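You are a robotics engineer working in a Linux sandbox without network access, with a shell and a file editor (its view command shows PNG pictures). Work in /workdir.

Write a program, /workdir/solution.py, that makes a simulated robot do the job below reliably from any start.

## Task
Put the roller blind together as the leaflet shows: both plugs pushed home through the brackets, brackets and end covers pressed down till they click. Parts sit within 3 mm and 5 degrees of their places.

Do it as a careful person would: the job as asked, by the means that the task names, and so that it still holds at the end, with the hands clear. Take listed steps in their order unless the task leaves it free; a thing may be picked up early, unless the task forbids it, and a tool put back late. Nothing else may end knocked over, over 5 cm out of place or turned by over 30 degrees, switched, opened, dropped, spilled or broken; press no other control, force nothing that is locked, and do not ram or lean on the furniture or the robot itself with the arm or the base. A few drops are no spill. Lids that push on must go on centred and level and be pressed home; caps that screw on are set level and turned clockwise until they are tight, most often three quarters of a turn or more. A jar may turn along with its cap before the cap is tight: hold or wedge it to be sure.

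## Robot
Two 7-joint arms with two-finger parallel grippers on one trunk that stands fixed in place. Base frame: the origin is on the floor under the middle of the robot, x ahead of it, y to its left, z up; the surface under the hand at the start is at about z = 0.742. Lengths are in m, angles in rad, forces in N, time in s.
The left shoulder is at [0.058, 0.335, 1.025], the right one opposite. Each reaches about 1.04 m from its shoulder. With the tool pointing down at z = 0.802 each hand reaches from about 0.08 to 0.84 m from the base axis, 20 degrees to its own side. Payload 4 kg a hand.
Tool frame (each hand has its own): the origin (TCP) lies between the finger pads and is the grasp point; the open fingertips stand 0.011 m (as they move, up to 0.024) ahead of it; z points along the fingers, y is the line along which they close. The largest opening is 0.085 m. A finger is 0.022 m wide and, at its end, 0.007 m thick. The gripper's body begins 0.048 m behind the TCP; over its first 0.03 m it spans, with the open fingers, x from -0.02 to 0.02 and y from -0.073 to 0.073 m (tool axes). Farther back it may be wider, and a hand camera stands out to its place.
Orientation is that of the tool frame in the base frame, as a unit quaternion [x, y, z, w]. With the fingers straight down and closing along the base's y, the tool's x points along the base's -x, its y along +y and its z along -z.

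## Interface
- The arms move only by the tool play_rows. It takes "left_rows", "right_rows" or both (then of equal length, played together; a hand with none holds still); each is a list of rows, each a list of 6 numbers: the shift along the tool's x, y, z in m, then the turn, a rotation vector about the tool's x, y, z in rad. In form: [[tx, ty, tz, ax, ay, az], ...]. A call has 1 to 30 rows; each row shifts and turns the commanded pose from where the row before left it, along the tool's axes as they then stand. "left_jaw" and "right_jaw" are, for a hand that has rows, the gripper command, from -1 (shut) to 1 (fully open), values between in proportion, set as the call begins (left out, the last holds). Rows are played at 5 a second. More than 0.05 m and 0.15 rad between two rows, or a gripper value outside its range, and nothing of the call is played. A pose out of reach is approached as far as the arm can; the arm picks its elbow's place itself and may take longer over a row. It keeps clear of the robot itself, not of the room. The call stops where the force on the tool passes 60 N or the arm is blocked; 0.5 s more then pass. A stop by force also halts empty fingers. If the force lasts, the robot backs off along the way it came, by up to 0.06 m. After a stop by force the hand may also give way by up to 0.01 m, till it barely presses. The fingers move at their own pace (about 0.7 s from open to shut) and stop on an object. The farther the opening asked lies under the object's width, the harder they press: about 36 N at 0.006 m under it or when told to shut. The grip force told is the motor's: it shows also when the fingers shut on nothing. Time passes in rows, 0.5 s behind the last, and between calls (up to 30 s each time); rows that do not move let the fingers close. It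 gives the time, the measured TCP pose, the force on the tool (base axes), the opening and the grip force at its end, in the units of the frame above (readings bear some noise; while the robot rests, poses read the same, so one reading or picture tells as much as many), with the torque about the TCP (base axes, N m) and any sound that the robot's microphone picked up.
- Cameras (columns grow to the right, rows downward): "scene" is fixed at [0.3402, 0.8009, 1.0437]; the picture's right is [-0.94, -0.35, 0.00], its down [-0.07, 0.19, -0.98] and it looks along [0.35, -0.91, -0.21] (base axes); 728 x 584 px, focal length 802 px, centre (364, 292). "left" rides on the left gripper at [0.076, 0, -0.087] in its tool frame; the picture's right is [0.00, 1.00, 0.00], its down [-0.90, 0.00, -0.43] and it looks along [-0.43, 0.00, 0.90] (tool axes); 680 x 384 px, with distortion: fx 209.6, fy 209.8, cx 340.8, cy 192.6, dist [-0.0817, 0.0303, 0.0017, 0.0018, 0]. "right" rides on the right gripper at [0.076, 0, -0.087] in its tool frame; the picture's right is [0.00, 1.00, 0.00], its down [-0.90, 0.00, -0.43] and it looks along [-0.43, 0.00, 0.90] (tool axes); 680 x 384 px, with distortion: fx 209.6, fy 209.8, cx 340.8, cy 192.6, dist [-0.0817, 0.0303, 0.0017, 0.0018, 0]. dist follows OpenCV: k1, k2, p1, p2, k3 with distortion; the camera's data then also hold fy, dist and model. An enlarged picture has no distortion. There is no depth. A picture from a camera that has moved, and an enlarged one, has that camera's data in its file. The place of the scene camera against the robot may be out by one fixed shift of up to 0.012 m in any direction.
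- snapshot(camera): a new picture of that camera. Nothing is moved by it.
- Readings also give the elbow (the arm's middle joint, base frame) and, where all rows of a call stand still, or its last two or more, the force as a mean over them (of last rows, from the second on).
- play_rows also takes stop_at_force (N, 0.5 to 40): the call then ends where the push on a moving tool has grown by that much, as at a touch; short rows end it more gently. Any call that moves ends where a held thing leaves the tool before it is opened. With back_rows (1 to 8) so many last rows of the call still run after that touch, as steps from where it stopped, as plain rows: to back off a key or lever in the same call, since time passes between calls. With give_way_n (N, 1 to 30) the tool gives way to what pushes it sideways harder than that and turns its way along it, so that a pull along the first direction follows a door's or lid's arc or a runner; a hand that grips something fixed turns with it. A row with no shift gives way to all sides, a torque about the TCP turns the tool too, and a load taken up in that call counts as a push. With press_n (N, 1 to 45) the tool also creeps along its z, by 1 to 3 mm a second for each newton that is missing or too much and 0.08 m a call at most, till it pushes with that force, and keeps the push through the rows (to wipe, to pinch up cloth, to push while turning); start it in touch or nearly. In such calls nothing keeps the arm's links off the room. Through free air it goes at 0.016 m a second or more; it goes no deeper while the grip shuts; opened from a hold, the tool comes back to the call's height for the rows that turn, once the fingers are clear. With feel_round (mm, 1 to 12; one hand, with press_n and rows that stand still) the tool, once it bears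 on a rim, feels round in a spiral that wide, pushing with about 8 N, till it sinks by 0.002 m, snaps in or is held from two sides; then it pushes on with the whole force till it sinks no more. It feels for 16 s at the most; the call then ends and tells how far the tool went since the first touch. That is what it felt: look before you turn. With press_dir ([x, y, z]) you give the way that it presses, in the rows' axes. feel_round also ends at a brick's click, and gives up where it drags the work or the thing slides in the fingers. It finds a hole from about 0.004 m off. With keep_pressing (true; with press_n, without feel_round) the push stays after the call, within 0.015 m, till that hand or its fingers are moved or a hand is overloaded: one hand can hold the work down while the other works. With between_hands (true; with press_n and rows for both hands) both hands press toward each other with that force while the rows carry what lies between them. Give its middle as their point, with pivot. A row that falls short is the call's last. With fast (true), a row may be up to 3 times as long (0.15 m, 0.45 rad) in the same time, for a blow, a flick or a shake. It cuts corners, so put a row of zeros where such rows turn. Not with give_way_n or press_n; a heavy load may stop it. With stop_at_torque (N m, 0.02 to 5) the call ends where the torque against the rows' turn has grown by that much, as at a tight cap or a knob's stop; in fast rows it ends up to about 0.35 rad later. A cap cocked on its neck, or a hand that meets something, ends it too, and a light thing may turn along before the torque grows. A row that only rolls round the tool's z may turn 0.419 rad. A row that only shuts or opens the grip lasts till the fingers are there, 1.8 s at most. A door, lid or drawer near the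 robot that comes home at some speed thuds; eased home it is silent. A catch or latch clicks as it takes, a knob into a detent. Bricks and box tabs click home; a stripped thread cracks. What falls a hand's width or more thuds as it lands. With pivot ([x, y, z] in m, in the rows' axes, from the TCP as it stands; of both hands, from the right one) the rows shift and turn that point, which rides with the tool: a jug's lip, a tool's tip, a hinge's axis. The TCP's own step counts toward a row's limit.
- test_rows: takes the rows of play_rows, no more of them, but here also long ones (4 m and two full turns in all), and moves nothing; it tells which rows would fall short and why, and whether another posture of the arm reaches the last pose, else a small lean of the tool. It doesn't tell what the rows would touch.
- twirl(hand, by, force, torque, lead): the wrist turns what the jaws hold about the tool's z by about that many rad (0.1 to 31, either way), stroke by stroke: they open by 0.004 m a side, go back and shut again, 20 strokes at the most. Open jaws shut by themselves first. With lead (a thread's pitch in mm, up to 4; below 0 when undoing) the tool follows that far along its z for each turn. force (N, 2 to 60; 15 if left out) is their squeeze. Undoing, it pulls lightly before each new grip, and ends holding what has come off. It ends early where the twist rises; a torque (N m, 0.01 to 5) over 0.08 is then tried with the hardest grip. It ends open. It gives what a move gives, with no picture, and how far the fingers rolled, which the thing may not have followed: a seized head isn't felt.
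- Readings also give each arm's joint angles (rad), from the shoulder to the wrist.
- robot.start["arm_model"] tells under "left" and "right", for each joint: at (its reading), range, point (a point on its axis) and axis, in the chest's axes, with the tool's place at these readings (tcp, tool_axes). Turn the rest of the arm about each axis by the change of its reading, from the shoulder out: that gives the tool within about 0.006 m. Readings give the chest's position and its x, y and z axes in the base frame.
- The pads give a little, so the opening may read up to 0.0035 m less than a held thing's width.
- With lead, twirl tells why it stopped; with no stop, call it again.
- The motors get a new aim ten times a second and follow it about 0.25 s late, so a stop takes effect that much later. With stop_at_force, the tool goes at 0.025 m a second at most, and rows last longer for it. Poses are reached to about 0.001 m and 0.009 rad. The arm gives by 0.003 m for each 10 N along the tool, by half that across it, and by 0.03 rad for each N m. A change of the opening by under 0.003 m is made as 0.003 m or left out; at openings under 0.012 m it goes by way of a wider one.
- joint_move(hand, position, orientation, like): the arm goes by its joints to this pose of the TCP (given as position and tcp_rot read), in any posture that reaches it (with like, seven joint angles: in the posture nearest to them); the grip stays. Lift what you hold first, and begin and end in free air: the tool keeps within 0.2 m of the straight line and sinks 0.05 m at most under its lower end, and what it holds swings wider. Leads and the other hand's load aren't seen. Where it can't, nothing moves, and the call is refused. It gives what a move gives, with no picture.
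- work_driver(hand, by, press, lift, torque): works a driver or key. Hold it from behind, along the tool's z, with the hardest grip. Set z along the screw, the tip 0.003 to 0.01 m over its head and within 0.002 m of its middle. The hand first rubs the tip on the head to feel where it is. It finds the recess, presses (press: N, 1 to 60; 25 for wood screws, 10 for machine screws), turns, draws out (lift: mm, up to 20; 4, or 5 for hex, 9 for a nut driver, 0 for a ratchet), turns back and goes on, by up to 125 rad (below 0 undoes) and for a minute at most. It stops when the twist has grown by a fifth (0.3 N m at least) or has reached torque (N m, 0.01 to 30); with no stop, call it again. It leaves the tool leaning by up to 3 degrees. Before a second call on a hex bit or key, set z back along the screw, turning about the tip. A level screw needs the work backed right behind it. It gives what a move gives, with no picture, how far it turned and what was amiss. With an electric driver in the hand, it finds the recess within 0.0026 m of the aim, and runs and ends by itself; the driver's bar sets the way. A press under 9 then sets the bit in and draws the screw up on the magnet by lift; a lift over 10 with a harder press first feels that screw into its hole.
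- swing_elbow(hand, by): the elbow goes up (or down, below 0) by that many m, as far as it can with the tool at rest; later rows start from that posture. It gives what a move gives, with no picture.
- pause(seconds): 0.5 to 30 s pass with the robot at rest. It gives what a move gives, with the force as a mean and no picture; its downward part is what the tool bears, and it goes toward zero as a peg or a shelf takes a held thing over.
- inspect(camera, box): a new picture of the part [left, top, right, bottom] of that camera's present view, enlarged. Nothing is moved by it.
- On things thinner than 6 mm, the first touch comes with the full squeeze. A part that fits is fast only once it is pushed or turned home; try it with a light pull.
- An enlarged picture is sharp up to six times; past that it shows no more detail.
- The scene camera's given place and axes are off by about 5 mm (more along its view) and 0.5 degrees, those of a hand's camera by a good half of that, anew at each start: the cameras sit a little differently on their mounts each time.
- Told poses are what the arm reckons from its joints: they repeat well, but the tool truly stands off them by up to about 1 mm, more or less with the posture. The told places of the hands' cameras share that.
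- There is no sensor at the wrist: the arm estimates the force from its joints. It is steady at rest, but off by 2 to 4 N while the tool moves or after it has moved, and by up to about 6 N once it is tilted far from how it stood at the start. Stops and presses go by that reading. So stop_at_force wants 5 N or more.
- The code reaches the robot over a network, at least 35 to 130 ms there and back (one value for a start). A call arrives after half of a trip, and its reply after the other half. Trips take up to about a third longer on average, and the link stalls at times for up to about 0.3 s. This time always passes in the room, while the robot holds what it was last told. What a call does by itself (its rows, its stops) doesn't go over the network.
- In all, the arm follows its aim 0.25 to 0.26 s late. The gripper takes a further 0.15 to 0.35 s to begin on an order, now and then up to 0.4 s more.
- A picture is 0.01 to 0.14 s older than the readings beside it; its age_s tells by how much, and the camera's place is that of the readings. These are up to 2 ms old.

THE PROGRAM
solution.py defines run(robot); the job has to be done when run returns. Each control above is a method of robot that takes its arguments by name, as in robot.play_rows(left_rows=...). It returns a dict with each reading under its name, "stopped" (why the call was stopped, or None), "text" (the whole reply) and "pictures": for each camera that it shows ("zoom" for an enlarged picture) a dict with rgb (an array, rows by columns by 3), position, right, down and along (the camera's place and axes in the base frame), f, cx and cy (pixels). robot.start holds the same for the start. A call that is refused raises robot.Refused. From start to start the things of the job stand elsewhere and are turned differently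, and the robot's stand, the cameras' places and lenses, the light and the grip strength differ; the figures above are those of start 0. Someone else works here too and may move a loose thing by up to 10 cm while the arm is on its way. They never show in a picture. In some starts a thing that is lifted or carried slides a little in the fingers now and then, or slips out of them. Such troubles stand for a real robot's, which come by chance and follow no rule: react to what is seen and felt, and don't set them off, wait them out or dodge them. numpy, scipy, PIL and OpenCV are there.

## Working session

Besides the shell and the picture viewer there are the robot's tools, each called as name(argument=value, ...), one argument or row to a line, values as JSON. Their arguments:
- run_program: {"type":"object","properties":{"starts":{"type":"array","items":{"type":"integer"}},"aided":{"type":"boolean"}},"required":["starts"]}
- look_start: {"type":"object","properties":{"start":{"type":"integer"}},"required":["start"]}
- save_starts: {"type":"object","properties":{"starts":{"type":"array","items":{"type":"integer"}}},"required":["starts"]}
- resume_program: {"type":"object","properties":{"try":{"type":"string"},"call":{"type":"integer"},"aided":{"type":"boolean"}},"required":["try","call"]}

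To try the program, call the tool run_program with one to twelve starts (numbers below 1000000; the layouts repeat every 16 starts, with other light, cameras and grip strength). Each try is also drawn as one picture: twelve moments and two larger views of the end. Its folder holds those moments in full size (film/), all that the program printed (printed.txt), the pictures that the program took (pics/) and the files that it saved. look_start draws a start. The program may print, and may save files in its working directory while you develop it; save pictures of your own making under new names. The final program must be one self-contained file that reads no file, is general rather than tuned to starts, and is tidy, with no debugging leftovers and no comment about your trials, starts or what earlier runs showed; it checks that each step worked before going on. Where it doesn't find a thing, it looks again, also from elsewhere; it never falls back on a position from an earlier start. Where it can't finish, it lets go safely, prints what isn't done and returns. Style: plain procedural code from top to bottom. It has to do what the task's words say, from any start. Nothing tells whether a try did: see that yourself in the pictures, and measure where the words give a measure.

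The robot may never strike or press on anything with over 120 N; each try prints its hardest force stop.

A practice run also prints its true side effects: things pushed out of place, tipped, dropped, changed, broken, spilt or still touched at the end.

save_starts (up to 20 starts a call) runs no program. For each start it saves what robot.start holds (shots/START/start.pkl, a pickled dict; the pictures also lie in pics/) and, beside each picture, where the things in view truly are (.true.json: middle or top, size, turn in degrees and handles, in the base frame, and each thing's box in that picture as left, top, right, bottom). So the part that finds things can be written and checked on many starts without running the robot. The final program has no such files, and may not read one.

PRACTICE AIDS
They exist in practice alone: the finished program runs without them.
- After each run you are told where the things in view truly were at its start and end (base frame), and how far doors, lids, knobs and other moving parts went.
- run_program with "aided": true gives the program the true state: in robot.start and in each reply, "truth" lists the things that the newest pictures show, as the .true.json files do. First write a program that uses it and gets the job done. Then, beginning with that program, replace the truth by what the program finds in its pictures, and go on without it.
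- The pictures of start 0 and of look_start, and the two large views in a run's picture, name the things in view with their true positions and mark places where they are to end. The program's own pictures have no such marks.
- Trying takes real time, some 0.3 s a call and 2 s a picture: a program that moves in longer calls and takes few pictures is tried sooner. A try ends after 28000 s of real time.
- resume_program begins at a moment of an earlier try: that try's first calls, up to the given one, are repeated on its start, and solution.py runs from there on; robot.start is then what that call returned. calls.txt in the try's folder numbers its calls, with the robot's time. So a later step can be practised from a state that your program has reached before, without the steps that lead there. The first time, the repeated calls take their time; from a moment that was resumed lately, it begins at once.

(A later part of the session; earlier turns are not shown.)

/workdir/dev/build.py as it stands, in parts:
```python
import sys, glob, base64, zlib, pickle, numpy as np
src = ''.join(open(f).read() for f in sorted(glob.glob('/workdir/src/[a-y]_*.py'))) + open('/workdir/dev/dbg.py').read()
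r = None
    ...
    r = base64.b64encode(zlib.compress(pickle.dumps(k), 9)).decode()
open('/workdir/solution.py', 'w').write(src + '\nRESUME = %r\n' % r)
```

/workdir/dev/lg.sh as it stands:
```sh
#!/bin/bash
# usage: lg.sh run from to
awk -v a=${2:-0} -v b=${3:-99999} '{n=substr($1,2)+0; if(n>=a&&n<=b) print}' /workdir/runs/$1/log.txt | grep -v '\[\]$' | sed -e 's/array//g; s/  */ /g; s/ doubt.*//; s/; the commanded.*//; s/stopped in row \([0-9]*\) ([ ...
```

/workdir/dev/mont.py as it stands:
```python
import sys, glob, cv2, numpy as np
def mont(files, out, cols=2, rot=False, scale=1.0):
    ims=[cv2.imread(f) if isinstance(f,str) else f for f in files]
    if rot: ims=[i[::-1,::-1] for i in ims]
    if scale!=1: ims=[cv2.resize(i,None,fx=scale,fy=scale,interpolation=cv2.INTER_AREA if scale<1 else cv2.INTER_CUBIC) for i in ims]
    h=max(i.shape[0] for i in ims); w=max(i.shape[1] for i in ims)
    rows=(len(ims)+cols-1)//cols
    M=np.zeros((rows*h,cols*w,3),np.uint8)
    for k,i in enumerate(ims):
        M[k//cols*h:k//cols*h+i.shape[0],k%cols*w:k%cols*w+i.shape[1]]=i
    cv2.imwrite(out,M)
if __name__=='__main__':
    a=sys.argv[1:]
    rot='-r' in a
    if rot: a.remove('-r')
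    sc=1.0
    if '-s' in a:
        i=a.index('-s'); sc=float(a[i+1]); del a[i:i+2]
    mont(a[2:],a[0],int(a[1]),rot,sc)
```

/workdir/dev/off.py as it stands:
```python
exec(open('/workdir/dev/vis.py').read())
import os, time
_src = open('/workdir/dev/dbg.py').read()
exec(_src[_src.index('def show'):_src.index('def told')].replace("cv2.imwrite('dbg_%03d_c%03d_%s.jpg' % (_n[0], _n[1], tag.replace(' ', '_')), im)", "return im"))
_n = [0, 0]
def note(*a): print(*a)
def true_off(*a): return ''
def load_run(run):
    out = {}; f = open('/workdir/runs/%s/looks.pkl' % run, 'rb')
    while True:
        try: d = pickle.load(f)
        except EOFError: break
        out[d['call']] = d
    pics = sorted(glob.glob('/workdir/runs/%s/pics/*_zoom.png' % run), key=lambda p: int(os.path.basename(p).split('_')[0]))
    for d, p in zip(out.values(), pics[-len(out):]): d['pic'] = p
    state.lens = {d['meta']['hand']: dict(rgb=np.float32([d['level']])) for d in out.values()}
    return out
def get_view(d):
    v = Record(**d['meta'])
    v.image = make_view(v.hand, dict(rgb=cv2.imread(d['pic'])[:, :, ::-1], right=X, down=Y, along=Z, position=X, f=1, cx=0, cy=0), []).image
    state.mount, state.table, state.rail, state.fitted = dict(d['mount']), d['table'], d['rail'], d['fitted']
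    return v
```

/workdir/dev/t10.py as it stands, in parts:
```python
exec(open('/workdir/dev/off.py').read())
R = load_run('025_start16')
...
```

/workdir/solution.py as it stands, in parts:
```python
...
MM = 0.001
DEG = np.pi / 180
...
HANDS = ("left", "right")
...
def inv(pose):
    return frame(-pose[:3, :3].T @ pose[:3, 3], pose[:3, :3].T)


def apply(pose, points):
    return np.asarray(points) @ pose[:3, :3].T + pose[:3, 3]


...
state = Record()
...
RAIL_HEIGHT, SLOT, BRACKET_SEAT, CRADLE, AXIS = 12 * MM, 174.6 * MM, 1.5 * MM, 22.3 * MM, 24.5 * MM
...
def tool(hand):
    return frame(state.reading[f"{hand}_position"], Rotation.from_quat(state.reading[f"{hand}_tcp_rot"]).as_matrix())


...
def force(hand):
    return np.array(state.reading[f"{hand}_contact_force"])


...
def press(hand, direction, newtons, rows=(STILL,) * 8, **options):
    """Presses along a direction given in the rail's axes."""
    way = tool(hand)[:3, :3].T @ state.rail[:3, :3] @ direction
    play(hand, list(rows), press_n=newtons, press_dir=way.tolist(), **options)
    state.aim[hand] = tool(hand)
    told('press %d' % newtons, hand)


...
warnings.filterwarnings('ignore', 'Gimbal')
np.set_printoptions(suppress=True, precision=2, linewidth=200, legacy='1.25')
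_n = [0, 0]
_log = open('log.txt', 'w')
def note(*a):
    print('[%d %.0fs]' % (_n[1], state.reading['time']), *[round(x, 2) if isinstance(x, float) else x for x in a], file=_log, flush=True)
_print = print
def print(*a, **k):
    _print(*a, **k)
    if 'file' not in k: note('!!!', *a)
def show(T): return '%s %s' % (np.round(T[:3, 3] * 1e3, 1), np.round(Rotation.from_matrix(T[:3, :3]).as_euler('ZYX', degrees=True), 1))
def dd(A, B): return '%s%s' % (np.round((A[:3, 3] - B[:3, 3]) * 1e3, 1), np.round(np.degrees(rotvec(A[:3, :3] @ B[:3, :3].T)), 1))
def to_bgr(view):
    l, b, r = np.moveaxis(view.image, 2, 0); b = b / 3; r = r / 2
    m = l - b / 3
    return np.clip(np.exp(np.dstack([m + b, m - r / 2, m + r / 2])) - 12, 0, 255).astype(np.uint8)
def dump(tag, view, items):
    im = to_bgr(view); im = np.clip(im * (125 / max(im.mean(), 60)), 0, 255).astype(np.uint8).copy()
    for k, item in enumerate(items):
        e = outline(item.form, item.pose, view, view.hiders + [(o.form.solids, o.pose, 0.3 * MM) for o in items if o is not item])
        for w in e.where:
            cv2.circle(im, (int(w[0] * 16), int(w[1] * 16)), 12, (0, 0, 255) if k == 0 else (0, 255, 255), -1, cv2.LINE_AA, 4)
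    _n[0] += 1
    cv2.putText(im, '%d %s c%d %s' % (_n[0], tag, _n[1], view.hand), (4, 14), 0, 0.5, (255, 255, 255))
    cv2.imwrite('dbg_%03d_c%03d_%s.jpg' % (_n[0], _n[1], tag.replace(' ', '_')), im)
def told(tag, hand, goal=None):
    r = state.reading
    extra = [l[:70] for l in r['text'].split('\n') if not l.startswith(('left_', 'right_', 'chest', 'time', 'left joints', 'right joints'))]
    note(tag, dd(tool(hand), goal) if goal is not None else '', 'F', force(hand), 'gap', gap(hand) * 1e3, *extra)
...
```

```bash
cd /workdir && for r in 027_start10 027_start11 027_start24 025_start16 027_start19; do echo == $r; awk '/CHECKPOINT \(.roller/{on=1} /CHECKPOINT \(.spring/{on=0} on' runs/$r/log.txt | grep -vE '\* |refind|held' | sed -e 's/array//g; s/  */ /g' | awk '/fed/{on=1} on' | cut -c1-150 | head -32; done
```

```text
== 027_start10
[222 495s] fed F [-2.6 3.3 -1.5] gap 38.7
[222 495s] [-52.49 -0.61 -0.48]
[224 499s] down [-0.7 0.2 -1. ][-0.1 -0.2 0. ] F [0.2 0.4 0.4] gap 66.3
[225 501s] grip [ 0.5 -0.4 0.3][ 0. -0.3 -0.3] F [ 2.3 -1.4 2. ] gap 43.9
[227 507s] press 13 F [-3. 11.2 1.5] gap 38.7
[227 507s] to go 37.2 [ 1.1 -7.9 0.1]
[228 512s] press 17 F [-2.5 14. 1.6] gap 38.7
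[228 512s] to go 3.5 [ 0.9 -9.2 0. ]
[229 517s] press 21 F [-2.5 21.5 0.6] gap 38.7
[229 517s] to go -1.4 [ 1. -17.9 2.3]
[230 522s] press 21 F [-3.9 20.1 4.3] gap 38.7 heard: pop
[230 522s] to go -1.7 [ 0.1 -18.9 2.4]
[231 525s] press 1 F [-2.6 1.8 4.6] gap 38.7
[244 557s] fit 0.62 0.61 rail [-1. 0.1 0.7][-0. 0. -0.6] ERR rail [ 0.3 -1.6 0.6] part [ 0.4 0.2 -2. ] tilt 176
[244 557s] off seat [ 0.1 -0.5 -1.4][ 0.1 0.1 -0.8] clicks 2
[248 574s] tip touch [ 0. 0. -19.5][ 0. -0.2 0.2] F [-0.8 1.3 3.6] gap 0.0
[249 576s] press 20 F [-2.7 1.2 19.2] gap 0.0 heard: snap
[250 578s] press 2 F [-1.6 1.4 3.1] gap 0.0
[256 602s] tip touch [ 0.1 -0.4 -20.3][ 0. -0. -0.3] F [-0.2 1.2 0.8] gap 0.0
[257 604s] press 20 F [-5.6 -4.9 20.6] gap 0.0
[258 606s] press 32 F [-7.1 -7.9 30.8] gap 0.0
[259 608s] press 45 F [-11.5 -12.3 46.2] gap 0.0
[260 610s] press 2 F [1.7 1.3 2.5] gap 0.0
== 027_start11
[438 777s] fed F [-1.4 1.2 -2.4] gap 38.9
[438 777s] [-51.98 0.38 0.32]
[440 781s] down [ 0.6 -0.3 -0.7][-0.1 0. 0.3] F [ 0.1 -0.1 0.7] gap 66.1
[441 783s] grip [ 0.1 -0.5 0.2][-0.1 -0.1 -0.1] F [-0.3 -0.9 0.7] gap 43.7
[443 789s] press 13 F [-2.6 9.5 -1.3] gap 38.9
[443 789s] to go 23.4 [-1.1 -7.9 -1.7]
[444 794s] press 17 F [ 1.5 17.7 -3.2] gap 38.9
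[444 794s] to go -0.4 [ -1.7 -18.4 3.9]
[445 799s] press 21 F [ 2.7 20.2 -2.8] gap 38.9
[445 799s] to go -1.1 [ -2.8 -22.4 2.7]
[446 804s] press 21 F [ 0.5 21.8 -0.7] gap 38.9 heard: pop
[446 804s] to go -1.4 [ -3.9 -23.6 3.5]
[447 808s] press 1 F [-1.2 1.2 0.8] gap 38.9
[454 817s] RISK right 0.034 2 [ 300. -570. 999.] [ 0. -8.6 180. ] gap 0.67
[461 835s] fit 0.84 0.59 rail [ 1.9 -0.1 1.1][ 0. -0. 0.1] ERR rail [-0.6 0.1 1.8] part [ 0.7 0.3 -1.9] tilt 29
[461 835s] off seat [ 0.6 -0.8 -1.1][0. 0.8 0.5] clicks 2
[465 850s] tip touch [ -0.2 0.2 -19.6][0.2 0.2 0.2] F [-1.5 -2.2 -0.1] gap 0.0
[466 852s] press 20 F [-1.7 2.8 18.8] gap 0.0 heard: snap
[467 854s] press 2 F [ 0.5 -0.8 2.1] gap 0.0
[476 879s] tip touch [ 0. -0.1 -19.8][ 0.2 -0. -0.1] F [ 0.2 -1.3 1.3] gap 0.0
[477 882s] press 20 F [-2.3 -2.8 19.5] gap 0.0
[478 884s] press 32 F [-3.3 -4.3 32.1] gap 0.0
[479 886s] press 45 F [-6.1 -6.5 45.3] gap 0.0
[480 888s] press 2 F [ 0.7 -0.9 1.6] gap 0.0
== 027_start24
[204 487s] fed F [ 0.1 2.7 -0.5] gap 38.8
[204 487s] [-52.9 -0.57 0.55]
[206 490s] down [-0.1 -0.2 0.1][-0.1 0.1 0.2] F [-1.4 -0.1 1. ] gap 66.0
[207 492s] grip [-0.5 0. 0.5][-0.1 0.2 0.4] F [-2.7 -0.8 1.3] gap 43.5
[209 498s] press 13 F [0.2 9.1 0. ] gap 38.8
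[209 498s] to go 32.6 [-2.7 -9.4 -0.9]
[210 503s] press 17 F [ 0.2 13.6 0.1] gap 38.8
[210 503s] to go 2.9 [ -3.2 -11.5 -0.6]
[211 508s] press 21 F [ 0.8 20.3 -0.4] gap 38.8
[211 508s] to go -2.1 [ -5.4 -19.7 4.5]
[212 513s] press 21 F [ 0.8 20.8 2.4] gap 38.8 heard: pop
[212 513s] to go -2.8 [ -5.5 -20.2 4.4]
[213 518s] press 21 F [ 0.8 20.1 -3.1] gap 38.8
[213 518s] to go -4.0 [ -4.9 -20.3 2.8]
[214 522s] press 1 F [-0.5 1.9 0.5] gap 38.8
[228 549s] fit 0.79 0.69 rail [2.6 0.7 1.3][0. 0. 0.1] ERR rail [0.7 0.8 2.4] part [-0.9 0.5 -1.2] tilt 15
[228 549s] off seat [ 0. 0.7 -0.2][0.5 1.3 0. ] clicks 2
[232 565s] tip touch [ -0.2 -0.2 -19.9][-0.2 0. -0. ] F [-0.6 -1.6 -0.6] gap 0.0
[233 567s] press 20 F [-7.6 1.3 19.3] gap 0.0 heard: snap
[234 569s] press 2 F [-2.8 1.2 1.8] gap 0.0
[240 593s] tip touch [ -0.3 -0. -20. ][ 0.2 0.1 -0.3] F [1. 0.5 1. ] gap 0.0
[241 595s] press 20 F [-1.9 -3.2 18.3] gap 0.0
[242 597s] press 32 F [-5.3 -6.4 32.2] gap 0.0
[243 600s] press 45 F [ -8.6 -10.2 44.8] gap 0.0
[244 602s] press 2 F [0.9 0.2 0.8] gap 0.0
== 025_start16
[200 433s] fed F [-0.2 0.6 -1.6] gap 38.8
[200 433s] [-52.34 -0.81 -0.05]
[202 437s] down [-0.4 0. -0.8][0.2 0.1 0.1] F [-0.5 -1.1 1.3] gap 65.5
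[203 439s] grip [ 0.1 -0.3 -0.3][0.2 0.1 0.1] F [-1. -1.9 1.2] gap 43.7
[205 445s] press 13 F [-1.2 5.9 -2. ] gap 38.8
[205 445s] to go 12.9 [-0.8 -6.9 -0.6]
[206 450s] press 17 F [-0.9 15.5 -0.2] gap 38.8 heard: pop
[206 450s] to go -1.6 [ -1.6 -15.6 -1.4]
[207 455s] press 21 F [ 2. 20.5 -0.1] gap 38.8
[207 455s] to go -2.4 [ -2.3 -21.3 1.3]
[208 460s] press 21 F [ 0. 21.9 1.6] gap 38.8
[208 460s] to go -2.8 [ -2.9 -22.4 2. ]
[209 464s] press 1 F [-0.3 2.1 1.3] gap 38.8
[224 497s] fit 0.81 0.67 rail [1.7 0.4 1. ][0. 0. 0.2] ERR rail [ 1.9 -0.4 1.9] part [-1.3 0.4 -1. ] tilt 10
[224 497s] off seat [-0.2 1. -0.1][0.1 1.2 0.2] clicks 2
== 027_start19
[216 469s] fed F [-1. 0.8 1.2] gap 38.4
[216 469s] [-52.53 0.68 -0.07]
[218 473s] down [-0.3 -0.1 0.4][-0.1 -0. -0.3] F [ 0.3 -1.7 0.8] gap 66.0
[219 475s] grip [ 0.2 -0.1 1. ][ 0.1 -0.2 0.2] F [ 0.3 -2. 2.9] gap 44.0
[221 481s] press 13 F [0.7 9.9 1.1] gap 38.4
[221 481s] to go 31.5 [-2.6 -9.7 -0.5]
[222 486s] press 17 F [ 1.7 13.9 1.4] gap 38.4
[222 486s] to go -1.5 [ -2.7 -12.1 1.6]
[223 491s] press 21 F [ 4.2 20.9 -1.8] gap 38.4
[223 491s] to go -2.4 [ -2.5 -21.2 3.2]
[224 496s] press 21 F [ 3.9 20.2 -1.7] gap 38.4
[224 496s] to go -2.7 [ -1.6 -21.3 4. ]
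[225 499s] press 1 F [ 1. 2.4 -0.2] gap 38.4
[238 525s] fit 0.78 0.69 rail [ 1.7 -2.5 1.3][-0. -0. 0.9] ERR rail [0.1 0.2 2.6] part [ 0.2 -0.8 -1.2] tilt 112
[238 525s] off seat [ 0.3 0.4 -1.7][-1.3 -0.2 -0.4] clicks 2
```

```bash
cd /workdir && sed -n '226,231p' runs/027_start10/calls.txt | cut -c1-700; sed -n '444,446p' runs/027_start11/calls.txt | cut -c1-300; cat dev/tr.py; ls dev
```

```text
226 506.7 s play_rows
227 511.7 s play_rows
228 516.6 s play_rows
229 521.6 s play_rows
230 525.1 s play_rows
231 526.3 s play_rows
444 794.0 s play_rows
445 799.0 s play_rows
446 803.9 s play_rows
import sys, pickle, numpy as np
np.set_printoptions(suppress=True, precision=1, linewidth=200)
f = open('/workdir/runs/%s/looks.pkl' % sys.argv[1], 'rb'); last=None
lo, hi = (int(sys.argv[2]), int(sys.argv[3])) if len(sys.argv) > 3 else (0, 1e9)
while True:
    try: d = pickle.load(f)
    except EOFError: break
    T = d['truth']
    if not T or not lo <= d['call'] <= hi: continue
    r = [t for t in T if t['name'] == 'blind rail']
    if not r: continue
    r = r[0]; a = np.radians(r['yaw']); R = np.array([[np.cos(a), np.sin(a), 0], [-np.sin(a), np.cos(a), 0], [0, 0, 1]])
    s = 'rail %s %s est %s |' % (np.array(r['centre']) * 1e3, r['yaw'], d['rail'][:3, 3] * 1e3)
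    for t in T:
        p = R @ (np.array(t['centre']) - r['centre']) * 1e3
        if t is not r and abs(p[1]) < 20 and abs(p[0]) < 230: s += ' %s %s t%s' % (t['name'].split()[0 if 'plug' in t['name'] else 1][:4], p[[0, 2]], t['tilt'])
    if s != last: print(d['call'], s)
    last = s
build.py
dbg.py
e1.py
e2.py
e3.py
ed.py
gt.pkl
lay.py
lg.sh
lib0.py
lib1.py
m.png
m0.png
m1.png
m2.png
m3.png
mont.py
mount0.pkl
off.py
src_v1
src_v2
sv.py
t1.py
t10.py
t11.py
t2.py
t3.py
t4.py
t5.py
t6.py
t7.py
t8.py
t9.py
tr.py
vis.py
x0.py
x1.py
x2.py
x3.py
x4.py
xb.py
```

```bash
cd /workdir && cp solution.py dev/solution_027.py && cat > dev/e4.py <<'EOF'
import sys, glob, pickle, numpy as np
exec(open('/workdir/dev/off.py').read())
run, upto = sys.argv[1], int(sys.argv[2])
L = load_run(run); rail = [d['rail'] for c, d in L.items() if c <= upto][-1]
src = ''.join(open(f).read() for f in sorted(glob.glob('/workdir/src/[a-y]_*.py')))
src += '''
np.set_printoptions(suppress=True, precision=2, linewidth=200, legacy='1.25')
def told(*a): pass
def run(robot):
    vars(state).update(robot=robot, reading=robot.start, grip=None, clicks=0, pops=0, rail=np.array(%r))
    state.aim = {hand: tool(hand) for hand in HANDS}
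    hand, other, end = "left", "right", -1
    start = tool(hand)
    span = lambda: end * (tool(hand) - tool(other))[:3, 3] @ state.rail[:3, 0]
    to_go = %s * MM
    at_home = span() - to_go
    pivot = apply(inv(start) @ state.rail, (end * (SLOT + to_go), 0, AXIS)) * [1, 0, 1]
    def truth():
        T = robot.snapshot(camera="scene")["truth"]
        r = [t for t in T if t['name'] == 'blind rail'][0]
        R = state.rail[:3, :3].T
        print('   ', *['%%s %%s t%%s' %% (t['name'][-7:], (R @ (np.array(t['centre']) - state.rail[:3, 3]) * 1e3).round(0), t.get('tilt')) for t in T if abs((R @ (np.array(t['centre']) - r['centre']))[1]) < 0.02 and abs((R @ (np.array(t['centre']) - r['centre']))[0]) < 0.23])
    truth()
    for newtons, deg, n in %s:
        turn = start[:3, :3].T @ state.rail[:3, :3] @ X * deg * DEG / 4
        for way in (1, -1, -1, 1) * n:
            press(hand, -end * X, newtons, [[0, 0, 0, *(way * turn)]] * 4, pivot=pivot.tolist())
            R = state.rail[:3, :3].T
            print(newtons, deg * way, '%%.1f' %% (1e3 * (span() - at_home)), R @ force(hand), R @ state.reading['left_wrist_torque'], R @ force(other), 'POP' * state.pops)
            if state.pops: truth(); return
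        truth()
''' % (rail.tolist(), sys.argv[3], sys.argv[4])
open('/workdir/solution.py', 'w').write(src)
EOF
python3 dev/e4.py 027_start10 228 3.5 "[(17,4,2),(21,4,3),(21,12,3)]"
```

```text
(no output)
```

resume_program(
  try="027_start10",
  call=227,
  aided=true,
)

```text
start 10: the program ran to its end; ended at 551 s after 36 calls; force stops 0; side effects: blind bracket0 is still touched; blind roller is still touched; blind spring plug is still touched; picture: runs/028_start10/film.png
truly, at the start (base frame, m): blind rail middle [0.481, 0.262, 0.747], turned -86.0 degrees; blind roller middle [0.351, 0.238, 0.766], turned -86.0 degrees; spring plug middle [0.307, 0.487, 0.755], turned 119.0 degrees; idle plug middle [0.481, -0.004, 0.755], turned 97.0 degrees; blind bracket middle [0.598, 0.416, 0.769], turned -101.0 degrees; blind bracket middle [0.588, 0.367, 0.769], turned -101.0 degrees; end cover middle [0.63, 0.256, 0.75], turned 35.0 degrees; end cover middle [0.595, 0.097, 0.75], turned 25.0 degrees; plug rest middle [0.424, -0.045, 0.746], turned -86.0 degrees; backup power module middle [0.419, -0.199, 0.756], turned -86.0 degrees; data module middle [0.509, -0.193, 0.756], turned -86.0 degrees; roller rest middle [0.351, 0.238, 0.743], turned -86.0 degrees; plug rest middle [0.391, 0.474, 0.746], turned 93.0 degrees; network module middle [0.424, -0.278, 0.756], turned -86.0 degrees; switch module middle [0.599, -0.187, 0.756], turned -86.0 degrees; power module middle [0.514, -0.272, 0.756], turned -86.0 degrees
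truly, at the end (base frame, m): blind rail middle [0.486, 0.241, 0.747], turned -85.0 degrees; blind roller middle [0.481, 0.251, 0.793], turned -84.0 degrees; spring plug middle [0.473, 0.397, 0.774], turned -85.0 degrees; idle plug middle [0.481, -0.004, 0.755], turned 97.0 degrees; blind bracket middle [0.471, 0.415, 0.769], turned -85.0 degrees; blind bracket middle [0.5, 0.068, 0.769], turned -85.0 degrees; end cover middle [0.63, 0.256, 0.75], turned 35.0 degrees; end cover middle [0.595, 0.097, 0.75], turned 25.0 degrees; plug rest middle [0.391, 0.474, 0.746], turned 93.0 degrees; bracket rest middle [0.592, 0.391, 0.744], turned -100.0 degrees; roller rest middle [0.35, 0.238, 0.743], turned -86.0 degrees; plug rest middle [0.424, -0.045, 0.746], turned -86.0 degrees; roller blind leaflet middle [0.806, 0.304, 0.871], turned -90.0 degrees; data module middle [0.509, -0.193, 0.756], turned -86.0 degrees; switch module middle [0.599, -0.187, 0.756], turned -86.0 degrees; backup power module middle [0.419, -0.199, 0.756], turned -86.0 degrees
7] [13.3  -1.95  1.1 ] 
17 4 -1.1 [-17.13   0.21   0.6 ] [-0.23  0.33  0.32] [13.25 -2.64  3.4 ] 
17 -4 -1.2 [-16.89   0.8   -0.8 ] [0.28 0.25 0.37] [14.91 -1.76  2.3 ] 
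17 -4 -1.2 [-16.73   0.19   0.2 ] [0.45 0.19 0.39] [14.54 -1.33  2.5 ] 
17 4 -1.3 [-16.     0.63  -1.3 ] [0.14 0.08 0.31] [13.12 -1.53  1.  ] 
    nd rail [17.  3. -3.] t0  roller [ 6.  0. 41.] t38 ng plug [-140.    3.   23.] t176 bracket [-158.    3.   19.] t0 bracket [191.   5.  19.] t0
21 4 -1.2 [-18.92   0.44  -1.2 ] [0.07 0.25 0.42] [16.3  -3.36  2.1 ] 
21 -4 -1.4 [-21.51  -0.78   0.9 ] [0.45 0.23 0.34] [16.86 -2.6   3.  ] 
21 -4 -1.5 [-21.95   0.06   0.6 ] [ 0.5  -0.08  0.32] [18.34 -1.5   3.9 ] 
21 4 -1.4 [-20.67   1.17  -0.2 ] [0.08 0.17 0.47] [16.59 -2.18  4.  ] 
21 4 -1.6 [-20.23   1.64  -1.4 ] [-0.15  0.14  0.46] [19.43 -3.08  3.6 ] 
21 -4 -1.7 [-21.31   0.61   0.2 ] [0.44 0.3  0.23] [17.81 -1.97  4.4 ] 
21 -4 -1.8 [-21.72  -0.96   1.9 ] [0.6  0.05 0.28] [17.83 -1.57  3.8 ] 
21 4 -2.0 [-20.43   0.35   1.2 ] [0.24 0.4  0.29] [17.82 -1.77  3.9 ] 
21 4 -2.0 [-18.63   1.62  -1.6 ] [-0.02  0.42  0.42] [17.67 -2.46  2.9 ] 
21 -4 -2.1 [-21.03   0.29  -0.1 ] [0.38 0.37 0.23] [17.44 -1.44  2.4 ] 
21 -4 -2.1 [-19.61  -0.91   0.2 ] [0.5  0.5  0.44] [17.24 -1.52  5.  ] 
21 4 -2.3 [-21.12   0.5   -0.3 ] [0.11 0.17 0.3 ] [18.5  -2.02  3.5 ] 
    nd rail [20.  5. -3.] t0  roller [ 9.  1. 42.] t38 ng plug [-137.    4.   23.] t177 bracket [-155.    3.   19.] t0 bracket [194.   6.  19.] t0
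21 12 -2.2 [-20.83  -1.13   1.5 ] [0.02 0.36 0.33] [19.56 -2.69  3.4 ] 
21 -12 -2.2 [-20.39  -0.56  -1.  ] [0.56 0.18 0.31] [18.33 -1.7   6.9 ] 
21 -12 -2.4 [-21.8    0.75   2.3 ] [0.58 0.34 0.3 ] [17.25 -1.33  6.4 ] 
21 12 -2.6 [-19.27  -0.24  -1.5 ] [0.03 0.16 0.57] [20.05 -2.83  3.7 ] 
21 12 -2.7 [-20.98  -0.32   2.5 ] [-0.19  0.29  0.36] [17.53 -1.65  5.2 ] 
21 -12 -2.9 [-21.71   0.64   0.2 ] [0.42 0.06 0.37] [19.23 -1.67  3.6 ] 
21 -12 -2.4 [-21.69  -0.46   1.7 ] [0.63 0.09 0.22] [19.14 -1.46  3.6 ] 
21 12 -3.4 [-19.64   0.09  -0.9 ] [-0.09  0.17  0.46] [21.03 -3.1   6.1 ] 
21 12 -3.4 [-20.01  -0.88  -0.  ] [0.07 0.28 0.38] [19.22 -1.77  2.7 ] 
21 -12 -3.1 [-20.58  -0.34   1.3 ] [0.5  0.31 0.38] [17.41 -0.53  4.5 ] 
21 -12 -2.9 [-20.55   0.06   2.9 ] [0.72 0.54 0.45] [17.59 -0.75  5.2 ] 
21 12 -3.1 [-21.44   1.62  -0.6 ] [-0.22  0.17  0.26] [18.52 -1.82  3.8 ] 
    nd rail [21.  5. -3.] t0  roller [10.  1. 43.] t38 ng plug [-136.    3.   24.] t177 bracket [-154.    2.   19.] t0 bracket [194.   7.  19.] t0
```

```bash
cd /workdir && head -c 900 runs/028_start10/printed.txt; ls runs/028_start10 runs/028_start10/pics runs/028_start10/film; python3 dev/tr.py 027_start10 150 330
```

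```text
    nd rail [14.  3. -3.] t0  roller [ 3. -2. 41.] t38 ng plug [-148.    3.   23.] t176 bracket [-161.    3.   19.] t0 bracket [188.   3.  19.] t0
17 4 -1.1 [-13.39   0.65  -0.9 ] [-0.17  0.23  0.33] [ 9.41 -1.67  0.9 ] 
17 -4 -1.1 [-16.59  -2.03   2.6 ] [0.5  0.23 0.39] [10.64 -1.16  1.3 ] 
17 -4 -1.0 [-16.77  -0.41   2.2 ] [0.48 0.38 0.57] [13.22 -1.64  2.1 ] 
17 4 -1.1 [-16.84   1.4    0.2 ] [-0.    0.09  0.37] [13.3  -1.95  1.1 ] 
17 4 -1.1 [-17.13   0.21   0.6 ] [-0.23  0.33  0.32] [13.25 -2.64  3.4 ] 
17 -4 -1.2 [-16.89   0.8   -0.8 ] [0.28 0.25 0.37] [14.91 -1.76  2.3 ] 
17 -4 -1.2 [-16.73   0.19   0.2 ] [0.45 0.19 0.39] [14.54 -1.33  2.5 ] 
17 4 -1.3 [-16.     0.63  -1.3 ] [0.14 0.08 0.31] [13.12 -1.53  1.  ] 
    nd rail [17.  3. -3.] t0  roller [ 6.  0. 41.] t38 ng plug [-140.    3.   23.] t176 bracket [-158.    3.   19.] t0 bracket [191.   5.  19.] t0
21 4 -1.2 [-18.92   0.44 runs/028_start10:
calls.txt
film
film.png
pics
printed.txt
solution.py

runs/028_start10/film:
00_0s.png
01_42s.png
02_62s.png
03_93s.png
04_122s.png
05_193s.png
06_226s.png
07_287s.png
08_349s.png
09_445s.png
10_507s.png
11_551s.png

runs/028_start10/pics:
263_scene.json
263_scene.png
272_scene.json
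272_scene.png
285_scene.json
285_scene.png
298_scene.json
298_scene.png
152 rail [481. 262. 747.] -86.0 est [479.7 261.3 750. ] | roll [-1. 66.] t41 brac [-174.5   22. ] t0 brac [174.5  22. ] t0
166 rail [481. 262. 747.] -86.0 est [479.4 261.4 750.1] | roll [ 0. 26.] t41 brac [-174.5   22. ] t0 brac [174.5  22. ] t0
170 rail [481. 262. 747.] -86.0 est [479.4 261.1 749.7] | roll [ 0. 26.] t41 brac [-174.5   22. ] t0 brac [174.5  22. ] t0
191 rail [481. 262. 747.] -86.0 est [479.4 261.1 749.7] | roll [ 0. 26.] t41 spri [-229.7   34. ] t177 brac [-174.5   22. ] t0 brac [174.5  22. ] t0
198 rail [481. 262. 747.] -86.0 est [480.4 260.9 750. ] | roll [ 0. 26.] t41 spri [-213.5   26. ] t177 brac [-174.5   22. ] t0 brac [174.5  22. ] t0
205 rail [481. 262. 747.] -86.0 est [478.4 261.  750.2] | roll [ 0. 26.] t41 spri [-213.6   27. ] t177 brac [-174.5   22. ] t0 brac [174.5  22. ] t0
212 rail [481. 262. 747.] -86.0 est [479.5 261.3 750.1] | roll [ 0. 26.] t41 spri [-213.6   26. ] t177 brac [-174.5   22. ] t0 brac [174.5  22. ] t0
242 rail [481. 259. 747.] -86.0 est [480.4 258.5 749.9] | roll [-1.1 26. ] t41 spri [-156.4   28. ] t176 brac [-175.4   23. ] t4 brac [174.4  22. ] t0
263 rail [482. 260. 747.] -86.0 est [479.4 258.6 750.6] | roll [-1. 26.] t41 spri [-156.4   27. ] t180 brac [-174.4   22. ] t0 brac [174.3  22. ] t0
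278 rail [482. 260. 747.] -86.0 est [479.4 258.6 750.6] | roll [-1. 26.] t41 spri [-156.4   27. ] t180 idle [216.2  32. ] t21 brac [-174.4   22. ] t0 brac [174.3  22. ] t0
285 rail [482. 260. 747.] -86.0 est [482.2 260.1 750.9] | roll [-1. 26.] t41 spri [-156.4   27. ] t180 idle [200.4  27. ] t21 brac [-174.4   22. ] t0 brac [174.3  22. ] t0
317 rail [480. 267. 747.] -86.0 est [482.  264.7 750.9] | roll [ 1. 26.] t43 spri [-156.4   27. ] t180 idle [169.4  27. ] t21 brac [-174.5   22. ] t0 brac [174.5  22. ] t0
324 rail [480. 267. 747.] -86.0 est [480.4 266.7 751.5] | roll [ 1. 26.] t43 spri [-156.4   27. ] t180 idle [169.4  27. ] t21 brac [-174.5   22. ] t0 brac [174.5  22. ] t0
```

View /workdir/runs/028_start10/film.png

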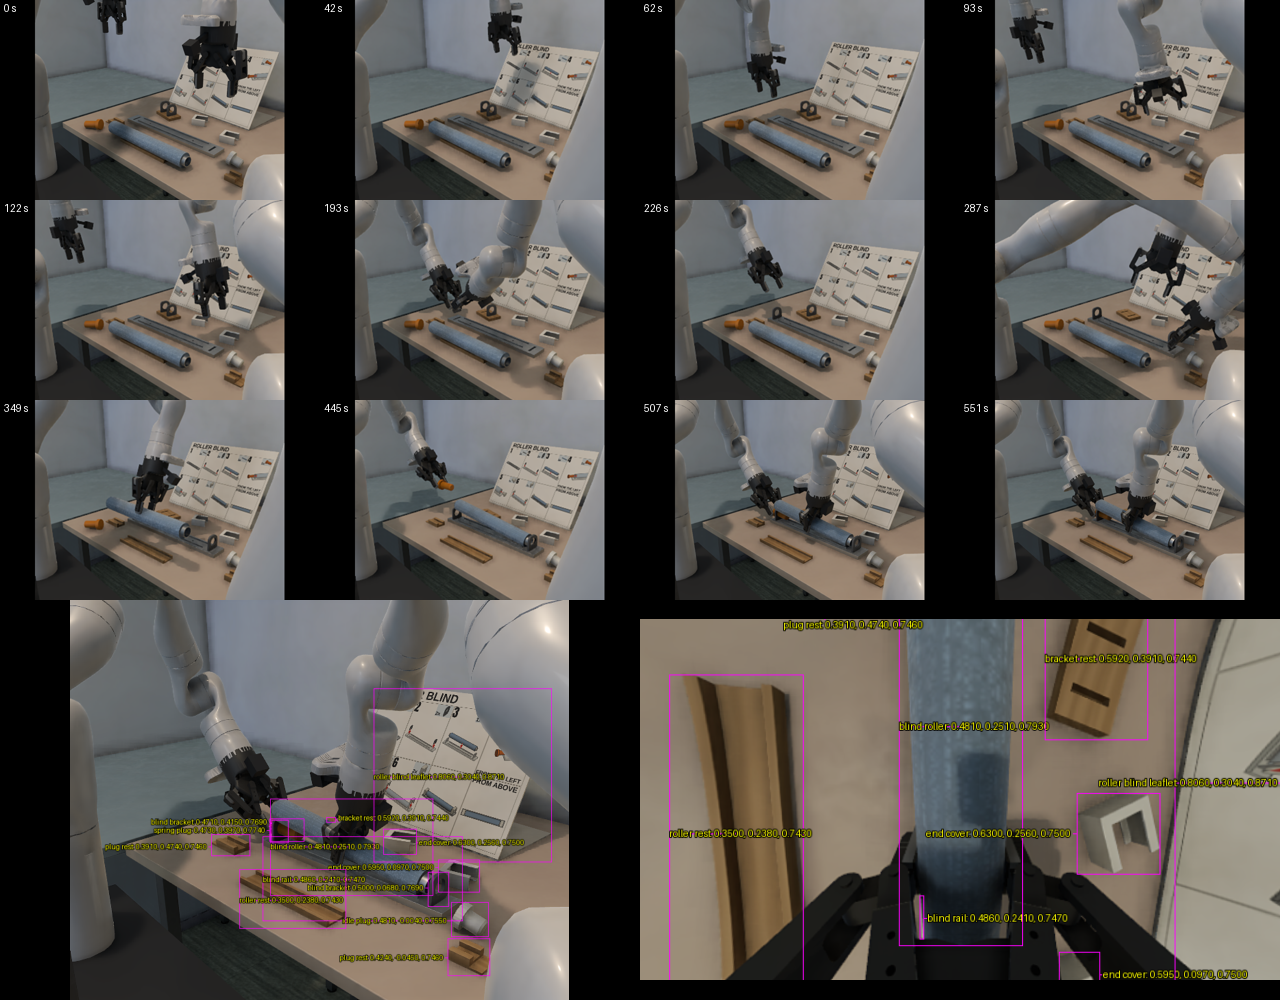

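```bash
cd /workdir && W=200 dev/lg.sh 027_start14 40 300 | grep -vE "^\S+ \S+ (rail|down|grip|held)" | head -70; ls keep/027_start14 | grep -E "c272|c091|c159|c141|c134|c206"
```

```text
[44 126s] calibrated right 5 0.89 [593.3 145.1 751.4] [-91.9 -0. 0. ] [1.8 2.3 1.8] [ 0. -0.1 0.5]
[44 126s] bracket [(0.74, 0.42, 0.42, ([0.69, 0.28])), (0.71, 0.41, 0.41, ([0.69, 0.23])), (0.5, 0.13, 0.12, ([ 0.36, -0.07])), (0.41, 0.11, 0.11, ([ 0.34, -0.04]))]
[44 126s] roller [(0.9, 0.74, 0.74, ([0.48, 0.18])), (0.42, 0.12, 0.12, ([0.6 , 0.14])), (0.4, 0.1, 0.1, ([0.6 , 0.19])), (0.39, 0.09, 0.09, ([0.59, 0.1 ]))]
[44 126s] spring plug [(0.71, 0.49, 0.39, ([0.41, 0.52])), (0.49, 0.14, 0.11, ([ 0.48, -0.26]))]
[44 126s] idle plug [(0.82, 0.62, 0.56, ([ 0.42, -0.18]))]
[44 126s] cover [(0.93, 0.72, 0.72, ([0.69, 0.07])), (0.85, 0.7, 0.7, ([ 0.72, -0.03])), (0.67, 0.32, 0.17, ([ 0.66, -0.38]))]
[47 158s] refind bracket left 0.82 [-0.6 0.5 -0.1][ 0.4 -0.6 -1.2] true[0.1 1.2 7.6]
[47 158s] plan bracket left 10 cost 0.28 pick 0.20 None
[51 167s] refind bracket left 0.91 [ 0.2 -0. 0.1][0.2 0.4 0.5] true[0.4 1.2 7.7]
[58 179s] * joint_move stopped (left hand): the held thing left the tool
[59 180s] !!! Trying again: the bracket slipped out of the fingers
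[72 208s] bracket [(0.81, 0.56, 0.99, ([0.69, 0.23])), (0.94, 0.67, 0.75, ([0.53, 0.07])), (0.83, 0.48, 0.56, ([0.52, 0.1 ])), (0.51, 0.2, 0.46, ([0.63, 0.29]))]
[75 246s] refind bracket left 0.84 [-0.9 -0.8 -0.1][ 0.1 0.1 -0.3] true[-0.5 -0.7 7.3]
[75 246s] plan bracket left 10 cost 0.20 pick 0.12 None
[79 253s] refind bracket left 0.92 [1. 1.3 0. ][ 0.5 -0.2 0.1] true[0.3 0.4 7.3]
[91 277s] fit 0.85 0.52 rail [ 2.5 -0.9 -2.5][ 0. -0. -1.] ERR rail [0.5 2.7 1.7] part [-0.6 -2. 0.8] tilt 1
[91 277s] !!! Trying again: the rail is not where it was
[97 301s] laid [ 0.4 0.1 -0.2][0. 0.1 0.1] F [ 2.5 -0.1 -1.3] gap 43.5 stop28: touch
[115 340s] bracket [(0.76, 0.47, 1.17, ([0.69, 0.23])), (0.81, 0.47, 0.68, ([0.5 , 0.23])), (0.7, 0.33, 0.47, ([0.51, 0.2 ])), (0.47, 0.16, 0.37, ([0.63, 0.29]))]
[118 361s] refind bracket left 0.83 [-0.6 -0.3 0.4][0.2 0.2 0.4] true[-0.5 -1.4 6.1]
[118 361s] plan bracket left 10 cost 0.20 pick 0.12 None
[122 368s] refind bracket left 0.92 [0.6 1.7 1.1][ 0.6 -0.2 -0.3] true[-0. 0. 7.2]
[134 393s] fit 0.86 0.72 rail [ 0.5 -0.2 -2.9][ 0. -0. -0.] ERR rail [ 0.4 -0.2 1.7] part [-0. -0. 0.7] tilt 1
[141 400s] fit 0.87 0.57 rail [-0.4 0.1 1. ][-0. 0. -0.1] ERR rail [ 0.3 -0.6 2.6] part [-0. 0.8 0.1] tilt 1
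[146 407s] lowered F [ 4.4 0.5 -2.9] gap 43.5 stop9: touch
[146 407s] [-0.19 0.71 5.88]
[147 409s] lowered F [3.7 0.3 0.4] gap 43.5
[147 409s] [-0.2 -0.76 0.72]
[148 411s] * play_rows heard: snap
[148 411s] press 10 F [0.8 0.6 9.6] gap 43.5 heard: snap
[149 414s] press 2 F [3.7 0.2 0.8] gap 43.5
[149 414s] [ 0.06 -0.25 -0.43]
[159 441s] fit 0.79 0.78 rail [ 0.9 0. -0.4][0. 0. 0.3] ERR rail [0.2 1.2 2.2] part [-0.5 -1. -0.2] tilt 0
[159 441s] off seat [ 0.1 0.1 -0.1][ 0.6 -0.2 -0.1] clicks 1
[159 441s] CHECKPOINT ('bracket', -1)
[161 444s] refind bracket left 0.29 [ 7.1 2.4 -0.1][-0.4 1.9 4.7] true[-91.8 -83.5 10.7]
[169 484s] refind bracket left 0.33 [ 1.1 1.2 -0. ][ 0. 0.8 -0.4] true[ -92.9 -113.7 8.5]
[178 525s] refind bracket left 0.44 [-3. 1.3 0. ][0.2 0.3 5.5] true[-2.2 -0. -6.9]
[185 538s] examine bracket 0.79 0.53 [636.5 303.9 749.7] [ -2.1 -64.5 62.6] true[-0.7 -0.1 1.3]
[185 538s] !!! Trying again: the bracket is out of reach
[197 588s] bracket [(0.73, 0.35, 0.29, ([ 0.55, -0.26])), (0.62, 0.28, 0.28, ([0.63, 0.29])), (0.78, 0.27, 0.16, ([ 0.36, -0.28])), (0.53, 0.16, 0.16, ([0.53, 0.05]))]
[200 620s] refind bracket right 0.21 [ 3.8 -6.8 -0. ][-0.3 0.4 9.8] true[ -75.7 -557.2 23.3]
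[206 634s] !!! Trying again: no bracket is to be seen
[218 676s] bracket [(0.58, 0.26, 0.26, ([0.63, 0.29])), (0.67, 0.35, 0.21, ([ 0.68, -0.35])), (0.64, 0.17, 0.09, ([ 0.35, -0.36]))]
[222 713s] refind bracket left 0.39 [-2.8 7.9 0. ][-0.9 -0. 6.5] true[-2. 6.3 -3.3]
[229 724s] examine bracket 0.78 0.54 [636.7 303.8 749.6] [ -1.9 -64.5 62.3] true[-0.5 -0.1 1.3]
[229 724s] !!! Trying again: the bracket is out of reach
[241 770s] bracket [(0.53, 0.22, 0.22, ([0.5 , 0.27])), (0.55, 0.22, 0.22, ([0.49, 0.31])), (0.45, 0.16, 0.16, ([0.63, 0.29])), (0.42, 0.1, 0.08, ([ 0.68, -0.27]))]
[244 801s] refind bracket left 0.34 [ 0.8 0.8 -0. ][-0.1 0.7 -2.3] true[-102.4 -50.9 7.8]
[250 814s] !!! Trying again: no bracket is to be seen
[262 861s] bracket [(0.92, 0.62, 0.62, ([0.53, 0.06])), (0.63, 0.26, 0.26, ([0.53, 0.11])), (0.54, 0.23, 0.23, ([0.63, 0.29])), (0.6, 0.21, 0.2, ([0.38, 0.4 ]))]
[265 892s] refind bracket right 0.29 [ 9.6 -11.8 0. ][-0.1 0.2 2.1] true[ -87.5 -240.7 23.7]
[272 903s] examine bracket 0.92 0.33 [513.4 30.9 758.1] [ 21.3 26.8 -79.2] true[-120.7 -239.7 9.2]
[272 903s] !!! Trying again: the bracket is out of reach
[284 953s] bracket [(0.58, 0.22, 0.22, ([0.52, 0.15])), (0.54, 0.22, 0.22, ([0.63, 0.29])), (0.66, 0.22, 0.19, ([ 0.28, -0.08])), (0.48, 0.14, 0.13, ([ 0.32, -0.07]))]
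[287 984s] refind bracket left 0.32 [ 4.9 8.8 -0. ][-0. 0.7 -3. ] true[-108.6 -124.4 22.9]
[293 997s] !!! Trying again: no bracket is to be seen
dbg_005_c091_fit.jpg
dbg_006_c091_fit.jpg
dbg_009_c134_fit.jpg
dbg_010_c134_fit.jpg
dbg_011_c141_fit.jpg
dbg_012_c141_fit.jpg
dbg_013_c159_fit.jpg
dbg_014_c159_fit.jpg
dbg_028_c272_examine.jpg
dbg_029_c272_examine.jpg
dbg_030_c272_examine.jpg
```

```bash
cd /workdir && python3 dev/mont.py dev/m.png 2 keep/027_start14/dbg_028_c272_examine.jpg keep/027_start14/dbg_029_c272_examine.jpg keep/027_start14/dbg_030_c272_examine.jpg keep/027_start14/dbg_018_c185_examine.jpg keep/027_start14/dbg_011_c141_fit.jpg keep/027_start14/dbg_012_c141_fit.jpg
```

```text
(no output)
```

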